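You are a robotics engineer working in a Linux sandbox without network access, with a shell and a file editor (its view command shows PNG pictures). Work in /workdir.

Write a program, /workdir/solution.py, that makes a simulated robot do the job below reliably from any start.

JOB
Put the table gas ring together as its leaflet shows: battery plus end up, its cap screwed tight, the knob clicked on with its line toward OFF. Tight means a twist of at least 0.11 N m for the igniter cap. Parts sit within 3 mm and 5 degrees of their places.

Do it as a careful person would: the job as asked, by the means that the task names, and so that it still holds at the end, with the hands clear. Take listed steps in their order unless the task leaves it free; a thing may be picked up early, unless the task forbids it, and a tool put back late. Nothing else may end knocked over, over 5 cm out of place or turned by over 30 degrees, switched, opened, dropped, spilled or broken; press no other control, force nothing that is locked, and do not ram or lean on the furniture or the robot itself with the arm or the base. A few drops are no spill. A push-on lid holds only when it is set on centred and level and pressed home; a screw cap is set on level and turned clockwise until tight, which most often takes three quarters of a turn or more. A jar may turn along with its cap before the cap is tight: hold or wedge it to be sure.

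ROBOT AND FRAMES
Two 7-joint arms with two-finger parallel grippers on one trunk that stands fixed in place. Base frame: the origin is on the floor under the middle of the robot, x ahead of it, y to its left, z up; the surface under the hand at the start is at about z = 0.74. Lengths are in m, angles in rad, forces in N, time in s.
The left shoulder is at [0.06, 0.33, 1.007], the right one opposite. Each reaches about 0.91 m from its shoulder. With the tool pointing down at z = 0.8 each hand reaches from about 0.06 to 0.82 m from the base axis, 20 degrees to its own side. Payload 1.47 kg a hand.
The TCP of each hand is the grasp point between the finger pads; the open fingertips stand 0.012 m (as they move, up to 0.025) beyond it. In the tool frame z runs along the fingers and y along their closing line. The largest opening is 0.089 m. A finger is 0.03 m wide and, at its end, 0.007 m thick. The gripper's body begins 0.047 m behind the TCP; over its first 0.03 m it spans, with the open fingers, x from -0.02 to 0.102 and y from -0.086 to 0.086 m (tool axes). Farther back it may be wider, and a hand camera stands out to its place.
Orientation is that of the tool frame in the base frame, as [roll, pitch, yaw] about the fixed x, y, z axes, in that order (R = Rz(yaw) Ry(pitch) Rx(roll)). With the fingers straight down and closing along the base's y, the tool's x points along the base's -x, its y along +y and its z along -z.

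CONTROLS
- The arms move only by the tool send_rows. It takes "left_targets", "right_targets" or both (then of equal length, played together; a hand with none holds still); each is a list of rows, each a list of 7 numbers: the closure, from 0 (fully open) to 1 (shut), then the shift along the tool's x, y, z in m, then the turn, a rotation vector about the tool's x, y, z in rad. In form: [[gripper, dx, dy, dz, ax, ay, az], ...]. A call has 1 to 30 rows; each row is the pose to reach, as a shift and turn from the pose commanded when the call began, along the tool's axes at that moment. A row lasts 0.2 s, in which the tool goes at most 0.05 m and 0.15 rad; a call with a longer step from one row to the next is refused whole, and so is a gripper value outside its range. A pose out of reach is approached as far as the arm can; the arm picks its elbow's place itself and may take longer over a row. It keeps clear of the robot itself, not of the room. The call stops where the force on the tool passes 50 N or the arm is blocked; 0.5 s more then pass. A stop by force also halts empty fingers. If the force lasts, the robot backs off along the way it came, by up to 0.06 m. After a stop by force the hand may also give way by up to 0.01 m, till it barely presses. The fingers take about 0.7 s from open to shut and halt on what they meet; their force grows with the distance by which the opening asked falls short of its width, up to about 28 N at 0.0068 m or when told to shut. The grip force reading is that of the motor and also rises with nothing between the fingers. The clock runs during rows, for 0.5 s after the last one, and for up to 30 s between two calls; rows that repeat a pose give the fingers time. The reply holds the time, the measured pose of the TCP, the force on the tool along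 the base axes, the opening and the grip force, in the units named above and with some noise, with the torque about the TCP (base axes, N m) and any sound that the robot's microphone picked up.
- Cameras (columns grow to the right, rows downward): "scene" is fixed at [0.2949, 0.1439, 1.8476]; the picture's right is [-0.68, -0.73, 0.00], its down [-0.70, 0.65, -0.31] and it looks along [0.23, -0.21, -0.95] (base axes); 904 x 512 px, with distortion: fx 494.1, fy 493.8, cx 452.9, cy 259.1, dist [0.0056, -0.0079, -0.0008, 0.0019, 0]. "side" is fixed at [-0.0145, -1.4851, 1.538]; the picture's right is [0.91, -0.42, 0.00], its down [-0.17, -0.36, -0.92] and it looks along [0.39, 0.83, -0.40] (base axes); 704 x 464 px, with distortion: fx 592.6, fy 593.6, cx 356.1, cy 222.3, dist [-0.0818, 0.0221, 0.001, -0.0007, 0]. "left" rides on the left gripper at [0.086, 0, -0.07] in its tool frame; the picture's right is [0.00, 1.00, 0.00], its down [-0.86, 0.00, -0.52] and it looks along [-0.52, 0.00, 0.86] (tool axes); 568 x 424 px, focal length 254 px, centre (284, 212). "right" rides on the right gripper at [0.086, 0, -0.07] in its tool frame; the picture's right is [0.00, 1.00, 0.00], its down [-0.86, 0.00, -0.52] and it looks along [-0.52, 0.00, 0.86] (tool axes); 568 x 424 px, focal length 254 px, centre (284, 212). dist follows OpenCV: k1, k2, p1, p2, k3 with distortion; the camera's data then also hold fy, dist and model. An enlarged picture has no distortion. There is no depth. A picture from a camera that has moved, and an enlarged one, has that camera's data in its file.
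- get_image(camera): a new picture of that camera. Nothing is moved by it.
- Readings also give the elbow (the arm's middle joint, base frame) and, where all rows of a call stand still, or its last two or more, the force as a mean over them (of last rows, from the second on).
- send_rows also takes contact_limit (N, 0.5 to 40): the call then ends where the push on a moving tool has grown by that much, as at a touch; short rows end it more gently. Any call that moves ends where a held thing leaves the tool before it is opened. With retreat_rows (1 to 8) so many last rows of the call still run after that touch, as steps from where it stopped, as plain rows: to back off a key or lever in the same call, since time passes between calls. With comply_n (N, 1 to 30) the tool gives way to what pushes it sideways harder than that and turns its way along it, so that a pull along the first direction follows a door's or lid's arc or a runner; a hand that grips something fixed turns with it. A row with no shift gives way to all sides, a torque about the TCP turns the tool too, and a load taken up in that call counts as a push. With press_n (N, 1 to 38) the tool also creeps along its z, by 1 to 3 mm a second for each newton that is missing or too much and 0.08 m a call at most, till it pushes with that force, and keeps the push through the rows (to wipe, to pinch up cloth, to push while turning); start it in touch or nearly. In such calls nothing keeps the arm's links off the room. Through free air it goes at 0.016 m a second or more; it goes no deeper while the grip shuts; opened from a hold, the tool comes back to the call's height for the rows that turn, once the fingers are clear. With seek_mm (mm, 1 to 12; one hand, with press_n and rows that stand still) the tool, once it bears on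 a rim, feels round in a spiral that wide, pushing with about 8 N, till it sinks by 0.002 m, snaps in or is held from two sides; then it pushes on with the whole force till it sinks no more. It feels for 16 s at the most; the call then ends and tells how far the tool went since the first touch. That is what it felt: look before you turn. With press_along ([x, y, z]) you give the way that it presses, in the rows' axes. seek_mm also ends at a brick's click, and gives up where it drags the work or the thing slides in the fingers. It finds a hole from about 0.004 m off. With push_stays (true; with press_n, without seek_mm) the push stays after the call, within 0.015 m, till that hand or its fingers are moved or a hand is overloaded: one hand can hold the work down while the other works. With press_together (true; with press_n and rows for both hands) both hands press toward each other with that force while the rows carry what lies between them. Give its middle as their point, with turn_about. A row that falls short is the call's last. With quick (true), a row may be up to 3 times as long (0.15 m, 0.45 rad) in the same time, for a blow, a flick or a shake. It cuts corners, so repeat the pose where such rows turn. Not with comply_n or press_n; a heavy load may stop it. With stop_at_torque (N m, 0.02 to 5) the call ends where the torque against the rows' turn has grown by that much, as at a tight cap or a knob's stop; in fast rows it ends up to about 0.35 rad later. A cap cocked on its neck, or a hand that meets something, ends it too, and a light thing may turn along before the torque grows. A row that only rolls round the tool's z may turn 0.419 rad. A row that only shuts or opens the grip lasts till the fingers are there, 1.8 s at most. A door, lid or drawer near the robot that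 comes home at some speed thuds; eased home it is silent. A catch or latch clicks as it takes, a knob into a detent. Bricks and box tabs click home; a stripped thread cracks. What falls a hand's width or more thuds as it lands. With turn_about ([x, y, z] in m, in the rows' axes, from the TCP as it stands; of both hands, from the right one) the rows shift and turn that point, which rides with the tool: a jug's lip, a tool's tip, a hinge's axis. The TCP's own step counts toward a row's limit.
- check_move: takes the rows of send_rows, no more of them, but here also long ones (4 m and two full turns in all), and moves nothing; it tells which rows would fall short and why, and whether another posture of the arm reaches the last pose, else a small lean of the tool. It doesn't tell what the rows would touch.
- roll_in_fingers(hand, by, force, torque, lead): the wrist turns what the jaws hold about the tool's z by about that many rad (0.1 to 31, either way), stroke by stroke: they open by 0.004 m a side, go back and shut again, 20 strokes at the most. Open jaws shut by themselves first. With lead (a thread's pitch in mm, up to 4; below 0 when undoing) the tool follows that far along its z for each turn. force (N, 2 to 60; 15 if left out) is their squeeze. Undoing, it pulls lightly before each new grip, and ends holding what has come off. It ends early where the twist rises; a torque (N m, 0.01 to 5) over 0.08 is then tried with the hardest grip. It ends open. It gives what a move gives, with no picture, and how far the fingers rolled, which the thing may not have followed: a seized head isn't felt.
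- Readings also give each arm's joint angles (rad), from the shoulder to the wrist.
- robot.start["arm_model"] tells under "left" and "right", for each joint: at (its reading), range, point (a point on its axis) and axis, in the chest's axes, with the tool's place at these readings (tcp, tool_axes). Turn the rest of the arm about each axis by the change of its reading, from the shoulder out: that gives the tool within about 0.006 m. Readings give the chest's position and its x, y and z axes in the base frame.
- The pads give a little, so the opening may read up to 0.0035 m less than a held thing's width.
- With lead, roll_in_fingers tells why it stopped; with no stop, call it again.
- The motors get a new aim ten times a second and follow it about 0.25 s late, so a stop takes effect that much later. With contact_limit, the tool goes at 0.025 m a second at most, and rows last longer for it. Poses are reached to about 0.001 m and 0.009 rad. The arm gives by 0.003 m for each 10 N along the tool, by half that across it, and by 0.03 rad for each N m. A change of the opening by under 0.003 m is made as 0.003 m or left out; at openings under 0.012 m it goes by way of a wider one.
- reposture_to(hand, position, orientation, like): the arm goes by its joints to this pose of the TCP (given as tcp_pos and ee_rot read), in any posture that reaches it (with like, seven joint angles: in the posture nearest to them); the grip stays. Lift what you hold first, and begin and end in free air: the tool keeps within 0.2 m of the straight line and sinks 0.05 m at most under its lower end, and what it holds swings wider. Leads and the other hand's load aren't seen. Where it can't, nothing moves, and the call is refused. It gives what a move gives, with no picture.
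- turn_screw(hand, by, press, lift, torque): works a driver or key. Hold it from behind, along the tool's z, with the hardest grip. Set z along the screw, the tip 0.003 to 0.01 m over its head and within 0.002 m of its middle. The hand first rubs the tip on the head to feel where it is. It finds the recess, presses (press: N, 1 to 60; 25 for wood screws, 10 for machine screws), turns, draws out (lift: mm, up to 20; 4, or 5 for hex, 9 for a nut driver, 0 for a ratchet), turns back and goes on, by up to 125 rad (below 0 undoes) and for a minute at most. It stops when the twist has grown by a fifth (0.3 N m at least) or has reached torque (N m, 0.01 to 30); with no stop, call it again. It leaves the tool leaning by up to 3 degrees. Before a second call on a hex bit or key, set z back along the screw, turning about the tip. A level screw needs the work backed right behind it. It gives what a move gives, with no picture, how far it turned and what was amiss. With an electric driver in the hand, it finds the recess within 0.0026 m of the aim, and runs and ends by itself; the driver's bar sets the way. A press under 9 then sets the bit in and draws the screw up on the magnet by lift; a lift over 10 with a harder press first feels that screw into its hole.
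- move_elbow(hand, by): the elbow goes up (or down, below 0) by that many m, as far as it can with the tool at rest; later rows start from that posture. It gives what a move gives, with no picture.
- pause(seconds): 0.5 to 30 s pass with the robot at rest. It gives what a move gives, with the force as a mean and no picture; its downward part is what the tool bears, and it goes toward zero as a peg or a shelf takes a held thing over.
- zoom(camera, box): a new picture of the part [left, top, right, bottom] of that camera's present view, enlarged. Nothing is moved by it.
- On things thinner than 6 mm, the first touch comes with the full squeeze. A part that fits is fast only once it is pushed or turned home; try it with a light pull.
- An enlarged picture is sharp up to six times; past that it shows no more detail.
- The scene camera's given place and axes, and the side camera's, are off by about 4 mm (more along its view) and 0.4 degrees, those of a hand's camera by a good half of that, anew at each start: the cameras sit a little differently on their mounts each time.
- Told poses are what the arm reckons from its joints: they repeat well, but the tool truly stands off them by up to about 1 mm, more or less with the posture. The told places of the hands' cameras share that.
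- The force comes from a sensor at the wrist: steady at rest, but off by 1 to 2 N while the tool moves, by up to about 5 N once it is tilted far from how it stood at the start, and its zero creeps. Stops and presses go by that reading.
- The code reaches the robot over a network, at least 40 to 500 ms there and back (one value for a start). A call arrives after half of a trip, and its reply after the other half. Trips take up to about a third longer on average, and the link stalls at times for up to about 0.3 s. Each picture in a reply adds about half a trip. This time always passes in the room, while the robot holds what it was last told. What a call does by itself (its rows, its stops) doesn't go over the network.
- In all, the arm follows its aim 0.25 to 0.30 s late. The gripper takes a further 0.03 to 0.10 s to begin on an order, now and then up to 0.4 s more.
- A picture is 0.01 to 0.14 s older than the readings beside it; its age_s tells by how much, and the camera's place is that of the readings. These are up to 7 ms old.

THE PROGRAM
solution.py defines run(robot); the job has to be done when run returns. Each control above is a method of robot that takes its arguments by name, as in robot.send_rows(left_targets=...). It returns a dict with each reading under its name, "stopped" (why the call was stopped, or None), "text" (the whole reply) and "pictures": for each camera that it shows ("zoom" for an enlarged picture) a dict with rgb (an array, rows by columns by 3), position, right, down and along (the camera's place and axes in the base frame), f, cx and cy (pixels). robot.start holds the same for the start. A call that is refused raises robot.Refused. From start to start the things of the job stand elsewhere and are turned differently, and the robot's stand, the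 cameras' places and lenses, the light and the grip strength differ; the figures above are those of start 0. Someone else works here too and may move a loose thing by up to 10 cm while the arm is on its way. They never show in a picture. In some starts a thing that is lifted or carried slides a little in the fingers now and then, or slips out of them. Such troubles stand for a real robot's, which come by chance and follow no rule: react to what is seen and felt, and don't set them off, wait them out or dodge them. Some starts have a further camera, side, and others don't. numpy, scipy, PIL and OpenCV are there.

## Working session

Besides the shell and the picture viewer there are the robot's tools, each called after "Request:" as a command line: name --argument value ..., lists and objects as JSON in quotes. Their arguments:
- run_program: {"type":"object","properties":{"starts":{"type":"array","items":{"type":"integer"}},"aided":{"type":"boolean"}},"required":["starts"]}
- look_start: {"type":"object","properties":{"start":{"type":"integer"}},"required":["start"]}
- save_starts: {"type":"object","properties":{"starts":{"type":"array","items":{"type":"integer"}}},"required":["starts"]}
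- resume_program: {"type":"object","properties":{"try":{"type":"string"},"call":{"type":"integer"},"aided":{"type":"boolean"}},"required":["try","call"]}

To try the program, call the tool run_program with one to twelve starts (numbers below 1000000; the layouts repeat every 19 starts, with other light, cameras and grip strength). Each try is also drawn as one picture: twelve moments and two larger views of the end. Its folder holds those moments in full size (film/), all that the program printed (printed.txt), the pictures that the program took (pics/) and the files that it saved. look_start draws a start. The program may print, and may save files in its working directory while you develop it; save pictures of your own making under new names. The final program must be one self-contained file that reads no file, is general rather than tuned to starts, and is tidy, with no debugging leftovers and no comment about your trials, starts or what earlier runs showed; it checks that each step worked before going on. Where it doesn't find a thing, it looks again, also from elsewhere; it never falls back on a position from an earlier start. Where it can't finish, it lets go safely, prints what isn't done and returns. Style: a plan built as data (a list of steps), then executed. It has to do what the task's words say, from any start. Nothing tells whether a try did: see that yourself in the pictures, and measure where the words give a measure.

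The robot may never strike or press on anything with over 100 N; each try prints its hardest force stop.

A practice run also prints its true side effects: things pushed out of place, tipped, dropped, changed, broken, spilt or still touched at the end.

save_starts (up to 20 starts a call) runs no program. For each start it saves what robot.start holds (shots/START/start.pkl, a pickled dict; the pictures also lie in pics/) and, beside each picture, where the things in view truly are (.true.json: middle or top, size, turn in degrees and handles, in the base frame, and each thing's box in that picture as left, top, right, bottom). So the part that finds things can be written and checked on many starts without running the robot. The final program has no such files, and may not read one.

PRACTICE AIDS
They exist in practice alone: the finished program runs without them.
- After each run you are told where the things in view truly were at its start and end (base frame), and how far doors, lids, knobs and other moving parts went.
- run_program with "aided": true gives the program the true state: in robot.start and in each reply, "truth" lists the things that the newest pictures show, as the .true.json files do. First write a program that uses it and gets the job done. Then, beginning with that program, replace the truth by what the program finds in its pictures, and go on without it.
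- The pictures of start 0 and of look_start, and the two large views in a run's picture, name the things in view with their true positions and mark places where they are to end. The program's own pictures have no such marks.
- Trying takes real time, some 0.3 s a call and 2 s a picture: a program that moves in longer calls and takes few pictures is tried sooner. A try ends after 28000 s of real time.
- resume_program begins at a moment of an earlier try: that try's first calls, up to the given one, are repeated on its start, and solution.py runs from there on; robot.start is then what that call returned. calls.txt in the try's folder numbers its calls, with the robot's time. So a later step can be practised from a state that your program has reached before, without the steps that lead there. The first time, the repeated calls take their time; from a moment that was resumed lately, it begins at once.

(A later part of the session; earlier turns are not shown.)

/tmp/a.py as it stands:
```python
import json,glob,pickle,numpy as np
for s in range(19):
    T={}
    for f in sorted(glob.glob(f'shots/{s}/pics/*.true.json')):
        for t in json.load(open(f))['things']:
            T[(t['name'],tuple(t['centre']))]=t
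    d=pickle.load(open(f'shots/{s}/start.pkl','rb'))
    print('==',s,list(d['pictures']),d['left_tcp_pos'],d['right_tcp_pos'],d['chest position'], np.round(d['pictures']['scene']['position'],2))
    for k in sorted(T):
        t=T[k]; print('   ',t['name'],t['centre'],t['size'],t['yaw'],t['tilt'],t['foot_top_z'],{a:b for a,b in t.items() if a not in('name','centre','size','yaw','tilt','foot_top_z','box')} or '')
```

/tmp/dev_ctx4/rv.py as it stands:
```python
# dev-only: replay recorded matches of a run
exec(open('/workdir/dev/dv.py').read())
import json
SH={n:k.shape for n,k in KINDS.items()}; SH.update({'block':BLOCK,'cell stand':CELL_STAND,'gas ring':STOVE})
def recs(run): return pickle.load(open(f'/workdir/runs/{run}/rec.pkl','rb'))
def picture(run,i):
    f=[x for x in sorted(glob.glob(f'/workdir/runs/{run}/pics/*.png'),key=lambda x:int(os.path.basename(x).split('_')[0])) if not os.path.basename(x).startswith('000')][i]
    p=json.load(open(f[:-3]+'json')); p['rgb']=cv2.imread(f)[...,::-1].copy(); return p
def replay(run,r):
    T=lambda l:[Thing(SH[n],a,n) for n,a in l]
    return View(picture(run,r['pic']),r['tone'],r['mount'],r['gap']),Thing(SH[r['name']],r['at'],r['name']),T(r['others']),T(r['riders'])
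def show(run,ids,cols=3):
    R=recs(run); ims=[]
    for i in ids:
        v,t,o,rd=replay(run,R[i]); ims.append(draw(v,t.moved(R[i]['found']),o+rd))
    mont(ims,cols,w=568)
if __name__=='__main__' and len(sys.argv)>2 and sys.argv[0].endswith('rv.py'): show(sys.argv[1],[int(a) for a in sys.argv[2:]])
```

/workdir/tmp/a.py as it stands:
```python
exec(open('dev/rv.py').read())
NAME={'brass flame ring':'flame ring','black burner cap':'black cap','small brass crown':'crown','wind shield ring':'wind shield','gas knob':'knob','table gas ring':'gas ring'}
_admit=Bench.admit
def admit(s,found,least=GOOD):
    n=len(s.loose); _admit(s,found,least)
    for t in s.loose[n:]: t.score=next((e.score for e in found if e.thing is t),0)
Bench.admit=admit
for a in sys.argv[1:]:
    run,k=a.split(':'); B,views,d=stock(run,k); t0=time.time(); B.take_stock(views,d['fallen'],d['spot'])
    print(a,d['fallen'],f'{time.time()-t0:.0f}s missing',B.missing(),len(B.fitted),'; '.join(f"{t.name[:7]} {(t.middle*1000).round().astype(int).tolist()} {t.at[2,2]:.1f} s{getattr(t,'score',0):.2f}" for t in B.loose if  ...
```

```bash
cd /workdir && timeout 560 python3 tmp/a.py 023_start86:1 023_start86:2 023_start91:1 2>&1 | tail -20
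```

```text
023_start86:1 None 35s missing [] 0 block [635, -206, 753] 1.0 s0.00; pot sup [640, -284, 788] 1.0 s0.00; pot sup [619, -129, 788] 1.0 s0.00; pot sup [633, -232, 788] 1.0 s0.00; pot sup [626, -181, 788] 1.0 s0.00
023_start86:2 pot support 68s missing [] 7 block [634, -206, 753] 1.0 s0.00; pot sup [639, -284, 787] 1.0 s0.00; pot sup [633, -232, 787] 1.0 s0.00; pot sup [495, 43, 840] 0.9 s0.00
023_start91:1 None 33s missing [] 0 block [566, -216, 753] 1.0 s0.00; pot sup [563, -294, 787] 1.0 s0.00; pot sup [559, -138, 787] 1.0 s0.00; pot sup [562, -242, 787] 1.0 s0.00; pot sup [560, -190, 787] 1.0 s0.00
```

```bash
cd /workdir && sed -n 520,1000p solution.py
```

```text
        group = [member.moved(frame @ pose(twist[:3], turn(twist[3:])) @ at) for member, at in zip(group, places)]
    return Match(group[0], score, float(trace.weight.sum()))


def mount_of(view):
    """Where a hand's camera truly sits on its gripper, as told by its own finger pads."""
    tool, view.mount = view.tool, None
    fingers = Thing(Shape(*pads(view.gap)), tool)
    found = match(fingers, [view], [Thing(Shape(*linkage(view.gap)), tool)], [2 * MM] * 3 + [0.002] * 3, view.eye)
    view.mount = shifted(inverse(found.thing.at) @ view.eye, PAD_ROUNDING)
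    view.eye = tool @ view.mount
    return view.mount


# ---------------------------------------------------------------- searching the table

class Grid:
    """Square cells, by default over the part of the room that the arms can reach; rows run along x."""

    def __init__(self, cell, low=(0.1, -0.85), high=(1.05, 0.75)):
        self.cell, self.low = cell, np.array(low)
        self.shape = tuple(np.ceil((high - self.low) / cell).astype(int))
        self.x, self.y = (self.low[k] + cell * np.arange(self.shape[k]) for k in (0, 1))

    def index(self, points):
        cells = ((points[..., :2] - self.low) / self.cell + 0.5).astype(int)
        return np.clip(cells[..., 0], 0, self.shape[0] - 1), np.clip(cells[..., 1], 0, self.shape[1] - 1)

    def heights(self, things):
        """How far these things reach above the table on each cell."""
        heights = np.zeros(self.shape, np.float32)
        for thing in things:
            points = carry(thing.at, skin(thing.shape, 2 * MM))
            np.maximum.at(heights, self.index(points), (points[:, 2] - TABLE_Z).astype(np.float32))
        return heights


@lru_cache(maxsize=256)
def skin(shape, spacing):
    """Points all over the shape and along its edges, about `spacing` apart."""
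    points = np.vstack([shape.along_creases(spacing), shape.scatter(int(shape.area.sum() / spacing ** 2))[0]])
    return points[np.unique(np.round(points / (0.4 * spacing)), axis=0, return_index=True)[1]]


@lru_cache(maxsize=None)
def probes(shape):
    """Points just inside the shape, the ways they face and their paints; and points round it that are empty."""
    dense, face = shape.scatter(8000)
    rarity = np.bincount(shape.paint[face])[shape.paint[face]] ** -0.7
    chosen = np.searchsorted(np.cumsum(rarity), (np.arange(150) + 0.5) / 150 * rarity.sum())
    points, normal, paint = dense[chosen], shape.normal[face[chosen]], shape.paint[face[chosen]]
    gap = np.clip(0.15 * shape.radius, 6 * MM, 15 * MM)
    halo = points + normal * gap
    free = cKDTree(dense).query(halo)[0] > 0.75 * gap
    return points - normal * MM, normal, paint, halo[free], paint[free]


def distinct(shape, scored_poses, count):
    """The best poses that differ from each other, three to a place at most."""
    chosen = []
    for _, at in sorted(scored_poses, key=lambda entry: -entry[0])[:400]:
        turns = [np.linalg.norm(twist_between(at, other)[3:]) for other in chosen
                 if np.linalg.norm(carry(at, shape.middle) - carry(other, shape.middle)) < 0.02]
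        if len(turns) < 3 and min(turns, default=1) > 0.6:
            chosen.append(at)
            if len(chosen) == count:
                break
    return chosen


class Survey:
    """Pictures from several places, laid over each other at any height above the table."""

    def __init__(self, views, known, grid, see_over=False):
        self.views, self.known, self.grid = views, known, grid
        self.covers = [view.cover(known, see_over) for view in views]
        self.cache = {}

    def overlay(self, paint, height):
        """For each cell: how many pictures show it, and its mean and least likeness to the paint in them."""
        count, total, least = np.zeros((3, *self.grid.shape), np.float32) + np.float32([0, 0, 1])[:, None, None]
        for view, cover in zip(self.views, self.covers):
            origin = np.r_[self.grid.low, TABLE_Z + height] - view.eye[:3, 3]
            if origin[2] > -0.05:
                continue
            lens = np.array([[view.f, 0, view.centre[0]], [0, view.f, view.centre[1]], [0, 0, 1]])
            warp = lens @ view.eye[:3, :3].T @ np.c_[Y_AXIS * self.grid.cell, X_AXIS * self.grid.cell, origin]
            hidden, likeness = (
                cv2.warpPerspective(image, warp, self.grid.shape[::-1], borderValue=1, flags=cv2.WARP_INVERSE_MAP | way)
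                for image, way in ((cover, cv2.INTER_NEAREST), (view.paints[paint], cv2.INTER_LINEAR)))
            shown = hidden < height
            count += shown
            total += likeness * shown
            least = np.minimum(least, likeness + ~shown)
        return count, total / (count + 0.3), least * (count > 0)

    def sweep(self, shape, rest):
        """For each cell: how well the pictures agree with the shape lying there as in `rest`."""
        inside, normal, inside_paint, halo, halo_paint = probes(shape)
        inside, halo, pad = carry(rest, inside), carry(rest, halo), int(2 * shape.radius / self.grid.cell) + 8
        seen = (normal @ rest[2, :3] > -0.5) & (inside_paint != ANY)
        footprint = cKDTree(carry(rest, shape.scatter(3000)[0])[:, :2])
        beside = (footprint.query(halo[:, :2])[0] > 4 * MM) & (halo_paint != ANY)
        halo[:, 2] = np.maximum(halo[:, 2], 0)
        score = np.zeros(self.grid.shape, np.float32)
        for points, paints, gain in ((inside[seen], inside_paint[seen], 1), (halo[beside], halo_paint[beside], -1)):
            for (i, j, level), paint in zip(np.round(points / self.grid.cell).astype(int), paints):
                if (paint, level, pad) not in self.cache:
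                    self.cache[paint, level, pad] = np.pad(self.overlay(paint, level * self.grid.cell)[1], pad)
                likeness = self.cache[paint, level, pad][pad + i:, pad + j:]
                score += likeness[:score.shape[0], :score.shape[1]] * (gain / len(points))
        return score

    def candidates(self, shape, rests, count, inside=True):
        """The likeliest poses of the shape, best first, within the cells marked `inside`."""
        found = []
        for rest in rests:
            score = self.sweep(shape, rest) * inside
            rows, columns = np.nonzero((score == cv2.dilate(score, np.ones((9, 9)))) & (score > 0.05))
            found += [(score[i, j], shifted(rest, (self.grid.x[i], self.grid.y[j], TABLE_Z)))
                      for i, j in zip(rows, columns)]
        self.cache.clear()
        return distinct(shape, found, count)

    def landings(self, shape, attitudes, count):
        """The likeliest poses of a shape that has come down on the known things in about one of these attitudes."""
        body, _, body_paint, halo, halo_paint = probes(shape)
        creases = shape.along_creases(MM)
        creases = creases[np.linspace(0, len(creases) - 1, 70).astype(int)]
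        groups = [(body[::2], body_paint[::2], 1), (halo[::3], halo_paint[::3], -1),
                  (creases, EDGE, 1.5), (halo[1::3], EDGE, -1)]
        points = np.vstack([group[0] for group in groups]) - shape.middle
        gains = np.concatenate([[gain / len(spots)] * len(spots) for spots, _, gain in groups]).astype(np.float32)
        paints, layer = np.unique(np.concatenate([np.broadcast_to(paint, len(spots)) for spots, paint, _ in groups]),
                                  return_inverse=True)
        cell, (rows, columns) = self.grid.cell, self.grid.shape
        pad, levels = int((shape.radius + 0.015) / cell) + 1, int(0.2 / cell)
        volume = np.array([[self.overlay(paint, level * cell)[1] for level in range(levels)] for paint in paints])
        volume = np.pad(volume, ((0, 0), (pad, 2 * pad), (0, 0), (0, 0)))
        ground = cv2.erode(self.grid.heights(self.known), np.ones((2, 2), np.uint8)).ravel()
        cells = np.arange(rows * columns, dtype=np.int32).reshape(rows, columns)[pad:-pad, pad:-pad].ravel()

        def landed(axes):
            turned = points @ axes.T
            i, j, k = np.round(turned / cell).astype(np.int32).T
            solid = (i * columns + j)[gains > 0]
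            lift = (ground[cells + solid[:, None]] - turned[gains > 0, 2:].astype(np.float32)).max(axis=0)
            offsets = ((layer * volume.shape[1] + pad + k) * rows + i) * columns + j
            lifted = cells + np.round(lift / cell).astype(np.int32) * rows * columns
            score = gains @ volume.take(offsets[:, None] + lifted, mode="clip")
            best = score.argmax()
            middle = self.grid.x[cells[best] // columns], self.grid.y[cells[best] % columns], TABLE_Z + lift[best]
            return score[best], pose(middle - axes @ shape.middle, axes)

        found = [landed(axes) for axes in attitudes]
        found += [landed(turn(0.1 * nudge[:3]) @ at[:3, :3])
                  for at in distinct(shape, found, count) for nudge in SCATTER[:30]]
        return distinct(shape, found, count)

    def table_edges(self):
        """The x of the table's front and back edges and the y of its left end."""
        likeness = self.overlay(TABLE, 0)[1]
        bare = cv2.morphologyEx((likeness > 0.3).astype(np.uint8), cv2.MORPH_OPEN, np.ones((3, 3), np.uint8))
        columns, rows = bare[:, bare.sum(axis=0) * self.grid.cell > 0.15], bare[bare.sum(axis=1) * self.grid.cell > 0.2]
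        return (np.percentile(self.grid.x[columns.argmax(axis=0)], 40),
                np.percentile(self.grid.x[-1 - columns[::-1].argmax(axis=0)], 80),
                np.percentile(self.grid.y[-1 - rows[:, ::-1].argmax(axis=1)], 75))

    def clutter(self, inside):
        """How high things that aren't known may stand on each cell: as high as no picture sees the table past them."""
        count, _, least = self.overlay(SHINY, 0.003)
        foot = (count >= 2) & (least > 0.5) & inside
        heights, unbroken = foot * np.float32(0.015), foot.copy()
        for height in np.arange(0.015, 0.28, 0.01):
            count, _, least = self.overlay(SHINY, height)
            unbroken &= (least > 0.5) | (count == 0)
            heights[unbroken | (foot & (count >= 4) & (least > 0.5))] = height + 0.01
        heights = cv2.morphologyEx(cv2.medianBlur(heights, 3), cv2.MORPH_CLOSE, np.ones((11, 11), np.uint8))
        return cv2.morphologyEx(heights, cv2.MORPH_OPEN, np.ones((3, 3), np.uint8))


def rests_of(shape, ups, yaws, floor=0.0):
    """Poses over the origin in which the shape lies with one of `ups` pointing up, in as many headings as `yaws`."""
    result = []
    for up, count in zip(ups, yaws):
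        axes = Rotation.align_vectors([UP], [up])[0].as_matrix()
        for yaw in np.arange(count) * 2 * np.pi / count:
            turned = turn(UP * yaw) @ axes
            middle = turned @ shape.middle
            result.append(pose((-middle[0], -middle[1], floor - (shape.points @ turned[2]).min()), turned))
    return result


def attitudes_of(kind):
    """Turns of a part that come near any in which it may lie."""
    if not kind.round:
        return Rotation.random(1200, random_state=0).as_matrix()
    tilts = np.linspace(0, np.arccos(min(up[2] for up in kind.ups)), 600)
    return [turn(tilt * np.array([np.cos(2.4 * k), np.sin(2.4 * k), 0])) for k, tilt in enumerate(tilts)]


def on_table(shift, yaw):
    """The spread of something that lies flat: so far sideways and so much about the vertical."""
    return np.array([shift, shift, 0.3 * MM, 0.002, 0.002, yaw])


# ---------------------------------------------------------------- kinematics

def skews(v):
    result = np.zeros(v.shape + (3,))
    result[..., [2, 0, 1], [1, 2, 0]] = v
    result[..., [1, 2, 0], [2, 0, 1]] = -v
    return result


class Chain:
    """One arm's kinematics, for many postures at once."""

    # Balls that cover the links of the upright left arm: link, place from the shoulder, radius.
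    BALLS = np.array([
        (2, 0.0, 0.0, 0.2, 0.052), (2, 0.053, 0.0, 0.293, 0.055), (3, 0.053, 0.085, 0.293, 0.05),
        (3, -0.025, 0.072, 0.36, 0.05), (3, -0.025, 0.0, 0.37, 0.052), (3, -0.025, 0.0, 0.46, 0.05),
        (4, -0.025, 0.04, 0.52, 0.036), (4, -0.025, 0.068, 0.57, 0.034), (4, -0.025, 0.066, 0.635, 0.044),
        (5, -0.025, 0.03, 0.635, 0.045), (5, -0.025, -0.015, 0.635, 0.047), (5, -0.101, 0.0, 0.625, 0.047),
        (5, -0.101, 0.0, 0.68, 0.045), (5, -0.101, 0.0, 0.73, 0.043)])

    def __init__(self, model, chest):
        self.limits = np.array(model["range"])
        self.pivots = carry(chest, model["point"])
        self.axes = unit(np.array(model["axis"])) @ chest[:3, :3].T
        self.tool = chest @ pose(model["tcp"], Rotation.from_matrix(np.transpose(model["tool_axes"])).as_matrix())
        tool, _, pivots, axes = self.forward(-np.array([model["at"]]))
        self.tool, self.pivots, self.axes = tool[0], pivots[0], axes[0]
        self.shoulder = self.pivots[0]
        self.side = np.sign(self.shoulder[1])
        self.ball_places = self.BALLS[:, 1:4] * (1, self.side, 1) + self.shoulder

    def forward(self, joints):
        """The tool's pose, the links' motions from upright, and the joints' pivots and axes."""
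        cross = skews(self.axes)
        spin = (np.eye(3) + np.sin(joints)[..., None, None] * cross
                + (1 - np.cos(joints))[..., None, None] * (cross @ cross))
        links = np.zeros(joints.shape + (4, 4))
        links[..., :3, :3], links[..., 3, 3] = spin, 1
        links[..., :3, 3] = self.pivots - np.einsum("njab,jb->nja", spin, self.pivots)
        for j in range(1, 7):
            links[:, j] = links[:, j - 1] @ links[:, j]
        pivots = np.einsum("njab,jb->nja", links[..., :3, :3], self.pivots) + links[..., :3, 3]
        return links[:, 6] @ self.tool, links, pivots, np.einsum("njab,jb->nja", links[..., :3, :3], self.axes)

    def balls(self, links):
        own = links[:, self.BALLS[:, 0].astype(int)]
        return np.einsum("njab,jb->nja", own[..., :3, :3], self.ball_places) + own[..., :3, 3]

    def solve(self, joints, targets, rounds, keep_elbow=False):
        """Goes from these postures to the targets by the least joint motion; tells which arrive."""
        joints = np.array(joints, float)
        for _ in range(rounds):
            tool, _, pivots, axes = self.forward(joints)
            error = np.c_[targets[:, :3, 3] - tool[:, :3, 3],
                          0.3 * turn_vector(targets[:, :3, :3] @ tool[:, :3, :3].transpose(0, 2, 1))]
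            lever = np.concatenate([np.cross(axes, tool[:, None, :3, 3] - pivots), 0.3 * axes], axis=2)
            if keep_elbow:
                lever[:, 2] = 0
            weights = np.linalg.solve(lever.transpose(0, 2, 1) @ lever + 2e-5 * np.eye(6), error[..., None])
            step = (lever @ weights)[..., 0]
            joints += step / np.maximum(1, np.abs(step).max(axis=1, keepdims=True) / 0.5)
        return joints, np.linalg.norm(error, axis=1) < 5e-4

    def postures(self, targets, elbow):
        """Elbow-up postures for the targets with the upper arm's twist given; tells which are valid."""
        wrist = targets[:, :3, 3] - 0.24 * targets[:, :3, 2] - self.shoulder
        bearing = np.arctan2(wrist[:, 1], wrist[:, 0]) * self.axes[0, 2]
        joints = np.tile([0, 0.1, 0, 1.9, 0, 1.1, 0.0], (len(targets), 1))
        joints[:, 0], joints[:, 2] = bearing - elbow * 0.9, elbow
        rest = self.forward(joints)[0][:, :3, :3].transpose(0, 2, 1) @ targets[:, :3, :3]
        joints[:, 6] = np.arctan2(rest[:, 1, 0] - rest[:, 0, 1], rest[:, 0, 0] + rest[:, 1, 1]) * self.axes[6, 2]
        joints, arrived = self.solve(joints, targets, 16, keep_elbow=True)
        joints = wrap(joints)
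        return joints, arrived & (self.slack(joints) > 0)

    def slack(self, joints):
        """How far the joints are from their limits, the elbow from straight and the upper arm from leaning far back."""
        room = np.minimum(joints - self.limits[:, 0], self.limits[:, 1] - joints).min(axis=1)
        return np.min([room, joints[:, 3] - 0.4, joints[:, 1] + 1.0], axis=0)


# ---------------------------------------------------------------- one arm and its gripper

class Trouble(Exception):
    """Something didn't come out as it should."""


class Refusal(Trouble):
    """An arm won't make a move."""


class Hand:
    def __init__(self, robot, side, readings):
        self.robot, self.side, self.readings = robot, side, readings
        chest = pose(readings["chest position"], np.transpose(readings["chest axes"]))
        self.chain = Chain(readings["arm_model"][side], chest)
        self.aim, self.closure = self.measured(), 1 - self.gap / WIDEST
        self.post = None  # "rest" or "watch" while the hand stands at such a place
        self.held, self.held_gap = None, 0.0  # the part between the fingers, placed in the tool's frame
        self.first_view = View(readings["pictures"][side], None, CAMERA, self.gap)
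        self.mount, self.tone = mount_of(self.first_view), self.first_view.tone

    def reading(self, name):
        return np.array(self.readings[f"{self.side}_{name}"])

    @property
    def joints(self):
        return self.reading("joint angles")

    @property
    def gap(self):
        return float(self.reading("finger_gap"))

    @property
    def gripper(self):
        return Thing(gripper(round(self.gap, 3)), self.measured())

    @property
    def load(self):
        """The held part, in the base frame."""
        return self.held.moved(self.measured() @ self.held.at)

    def measured(self):
        return pose(self.reading("tcp_pos"), Rotation.from_euler("xyz", self.reading("ee_rot")).as_matrix())

    def call(self, control, target=None, **arguments):
        """Runs a control that should end at `target`; tells why it stopped early, if it did."""
        try:
            reply = getattr(self.robot, control)(**arguments)
        except self.robot.Refused as refusal:
            raise Refusal(f"the {self.side} arm refused: {refusal}") from None
        self.readings.update(reply)
        self.aim = self.measured() if reply["stopped"] or target is None else target
        self.post = None
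        if self.held and (self.gap < 0.4 * self.held_gap or "left the tool" in (reply["stopped"] or "")):
            name, self.held = self.held.name, None
            raise Trouble(f"the {name} slipped out of the fingers")
        return reply["stopped"]

    def glide(self, target, pace=0.015, rest=0, **options):
        """Moves the tool along a straight line, by `pace` a row, and stays there for `rest` rows."""
        step = inverse(self.aim) @ target
        twist = np.r_[step[:3, 3], turn_vector(step[:3, :3])]
        needed = max(np.linalg.norm(twist[:3]) / pace, np.linalg.norm(twist[3:]) / 0.08)
        count = int(np.clip(np.ceil(needed), 1, 30 - rest))
        rows = [[float(self.closure), *(twist * min(k / count, 1)).tolist()] for k in range(1, count + rest + 1)]
        return self.call("send_rows", target, **{f"{self.side}_targets": rows}, **options)

    def rise(self, height, **options):
        stopped = self.glide(shifted(self.aim, UP * height), **options)
        if np.linalg.norm(self.measured()[:3, 3] - self.aim[:3, 3]) > 2 * MM:
            self.aim = self.measured()
        return stopped

    def open_to(self, gap):
        closure = float(np.clip(1 - gap / WIDEST, 0, 1))
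        if closure != self.closure:
            self.closure = closure
            self.glide(self.aim)

    def roll(self, angle, torque, lead):
        """Turns what is between the fingers, stroke by stroke, until that twist is reached."""
        stopped = self.call("roll_in_fingers", hand=self.side, by=angle, force=20, torque=torque, lead=lead)
        self.closure = 1 - self.gap / WIDEST
        return stopped

    def swing(self, target, joints):
        """Goes by the joints to a pose, in the posture given; in two halves if the arm finds no way in one."""
        try:
            return self.call("reposture_to", target, hand=self.side, position=target[:3, 3].tolist(),
                             orientation=Rotation.from_matrix(target[:3, :3]).as_euler("xyz").tolist(),
                             like=joints.tolist())
        except Refusal:
            if abs(joints - self.joints).max() < 0.3:
                raise
        halfway = (self.joints + joints) / 2
        return self.swing(self.chain.forward(halfway[None])[0][0], halfway) or self.swing(target, joints)

    def look(self, points=None):
        """A new picture: the whole view, or an enlarged one that frames these points."""
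        if points is None:
            return View(self.robot.get_image(camera=self.side)["pictures"][self.side], self.tone, self.mount, self.gap)
        lens, local = self.first_view, carry(inverse(self.aim @ self.mount), points)
        pixels = np.clip(lens.f * local[:, :2] / np.maximum(local[:, 2:], 0.01) + lens.centre, 0, lens.size)
        low, high = pixels.min(axis=0), pixels.max(axis=0)
        half = lens.size / 2 * np.clip(((high - low + 36) / lens.size).max(), 1 / 5, 0.95)
        middle = np.clip((low + high) / 2, half, lens.size - half)
        reply = self.robot.zoom(camera=self.side, box=np.r_[middle - half, middle + half].tolist())
        return View(reply["pictures"]["zoom"], self.tone, self.mount, self.gap)


# ---------------------------------------------------------------- keeping clear of things

def gripper_skin(gap):
    return skin(gripper(round(gap, 3)), 0.011)


def carry_all(poses, points):
    return points @ poses[:, :3, :3].transpose(0, 2, 1) + poses[:, None, :3, 3]


class Relief:
    """How high the table and all that stands on it reach, with several margins to the side."""
    GRID = Grid(2 * MM)
    TIGHT, NEAR, WIDE, ARM = 2, 4, 9, 28

    def __init__(self, clutter, things, edges):
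        heights = np.maximum(clutter, self.GRID.heights(things))
        (self.front, self.back, self.wall), self.maps = edges, {}
        for cells in (self.TIGHT, self.NEAR, self.WIDE, self.ARM):
            form = cv2.MORPH_RECT if cells == self.ARM else cv2.MORPH_ELLIPSE
            self.maps[cells] = TABLE_Z + cv2.dilate(heights, cv2.getStructuringElement(form, (2 * cells + 1,) * 2))

    def headroom(self, points, margin):
        """How far the lowest of each set of points stays above what is under it."""
        return (points[..., 2] - self.maps[margin][self.GRID.index(points)]).min(axis=-1)

    def from_wall(self, centres, radii=0.0):
        """How far each set of balls stays from the walls and within the known room; the left wall has a doorway."""
        x, y = centres[..., 0], centres[..., 1]
        doorway = 0.048 * ramp(self.front - x - radii, 0.045, 0.09)
        gaps = np.min([self.wall + doorway - y, self.back - x, y - self.GRID.low[1], x + 0.25], axis=0)
        return (gaps - radii).min(axis=-1)


def arm_balls(chain, joints):
    """Centres and radii of balls that cover an arm and its gripper, and the tool's poses."""
    tools, links, _, _ = chain.forward(joints)
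    on_tool = np.array([(0, 0, -0.08, 0.07), (0.08, 0, -0.09, 0.035), (0, 0, -0.015, 0.05)])
    return (np.concatenate([chain.balls(links), carry_all(tools, on_tool[:, :3])], axis=1),
            np.r_[chain.BALLS[:, 4], on_tool[:, 3]], tools)


def arm_room(chain, joints, relief, other):
    """For each posture: how far the links stay from the wall, from what is on the table and from the other arm."""
    centres, radii, _ = arm_balls(chain, joints)
    links = len(chain.BALLS)
    others, other_radii = other
    headroom = relief.headroom(centres[:, :links] - np.outer(radii[:links], UP), Relief.ARM)
    apart = np.linalg.norm(centres[:, :, None] - others, axis=3) - radii[:, None] - other_radii
    return np.min([relief.from_wall(centres, radii), headroom + 0.015, apart.min(axis=(1, 2)) - 0.01], axis=0)


def stances(chain, targets, rises, relief, other):
    """The best posture over each target, `rises` above it, from which the arm can go down to it; and its cost."""
    elbows = np.repeat([[0], [-0.5], [0.5], [-1.0], [1.0]], len(targets), axis=1).ravel()
    low = np.tile(targets, (5, 1, 1))
    high = low.copy()
    high[:, 2, 3] += np.tile(rises, 5)
    below, valid = chain.postures(low, elbows)
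    above, arrived = chain.solve(below, high, 5, keep_elbow=True)
    slack = np.minimum(chain.slack(below), chain.slack(above))
    bend = np.minimum(abs(below[:, 5]), abs(above[:, 5]))
    room = np.minimum(arm_room(chain, below, relief, other), arm_room(chain, above, relief, other))
    cost = 0.2 * abs(elbows) + ramp(slack, 0.45, 0.1) + ramp(bend, 0.7, 0.3) + 1.5 * ramp(room, 0.07, 0.02)
    cost = np.where(valid & arrived & (slack > 0.1) & (bend > 0.3) & (room > 0.02), cost, np.inf).reshape(5, -1)
    return above.reshape(5, -1, 7)[cost.argmin(axis=0), np.arange(len(targets))], cost.min(axis=0)


def straight_ways(chain, start, end):
    """Lists of postures that take the tool up, straight across and down again, the lowest first."""
    ends = np.array([start, end])
    tools = chain.forward(ends)[0]
    for level in np.arange(tools[:, 2, 3].min(), max(tools[:, 2, 3].max(), 1.15) + 0.03, 0.015):
        raised = tools.copy()
        raised[:, 2, 3] = np.maximum(tools[:, 2, 3], level)
        lifted, arrived = chain.solve(ends, raised, 8, keep_elbow=True)
        lifted[~arrived] = ends[~arrived]
        for pieces in (1, 2, 4):
            vias = np.linspace(*lifted, pieces + 1)
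            straight = chain.forward(vias)[0]
            straight[:, :3, 3] = np.linspace(*straight[[0, -1], :3, 3], pieces + 1)
            vias, arrived = chain.solve(vias, straight, 8, keep_elbow=True)
            midway = chain.forward((vias[1:] + vias[:-1]) / 2)[0]
            swung = midway[:, 2, 3] - (straight[1:, 2, 3] + straight[:-1, 2, 3]) / 2
```

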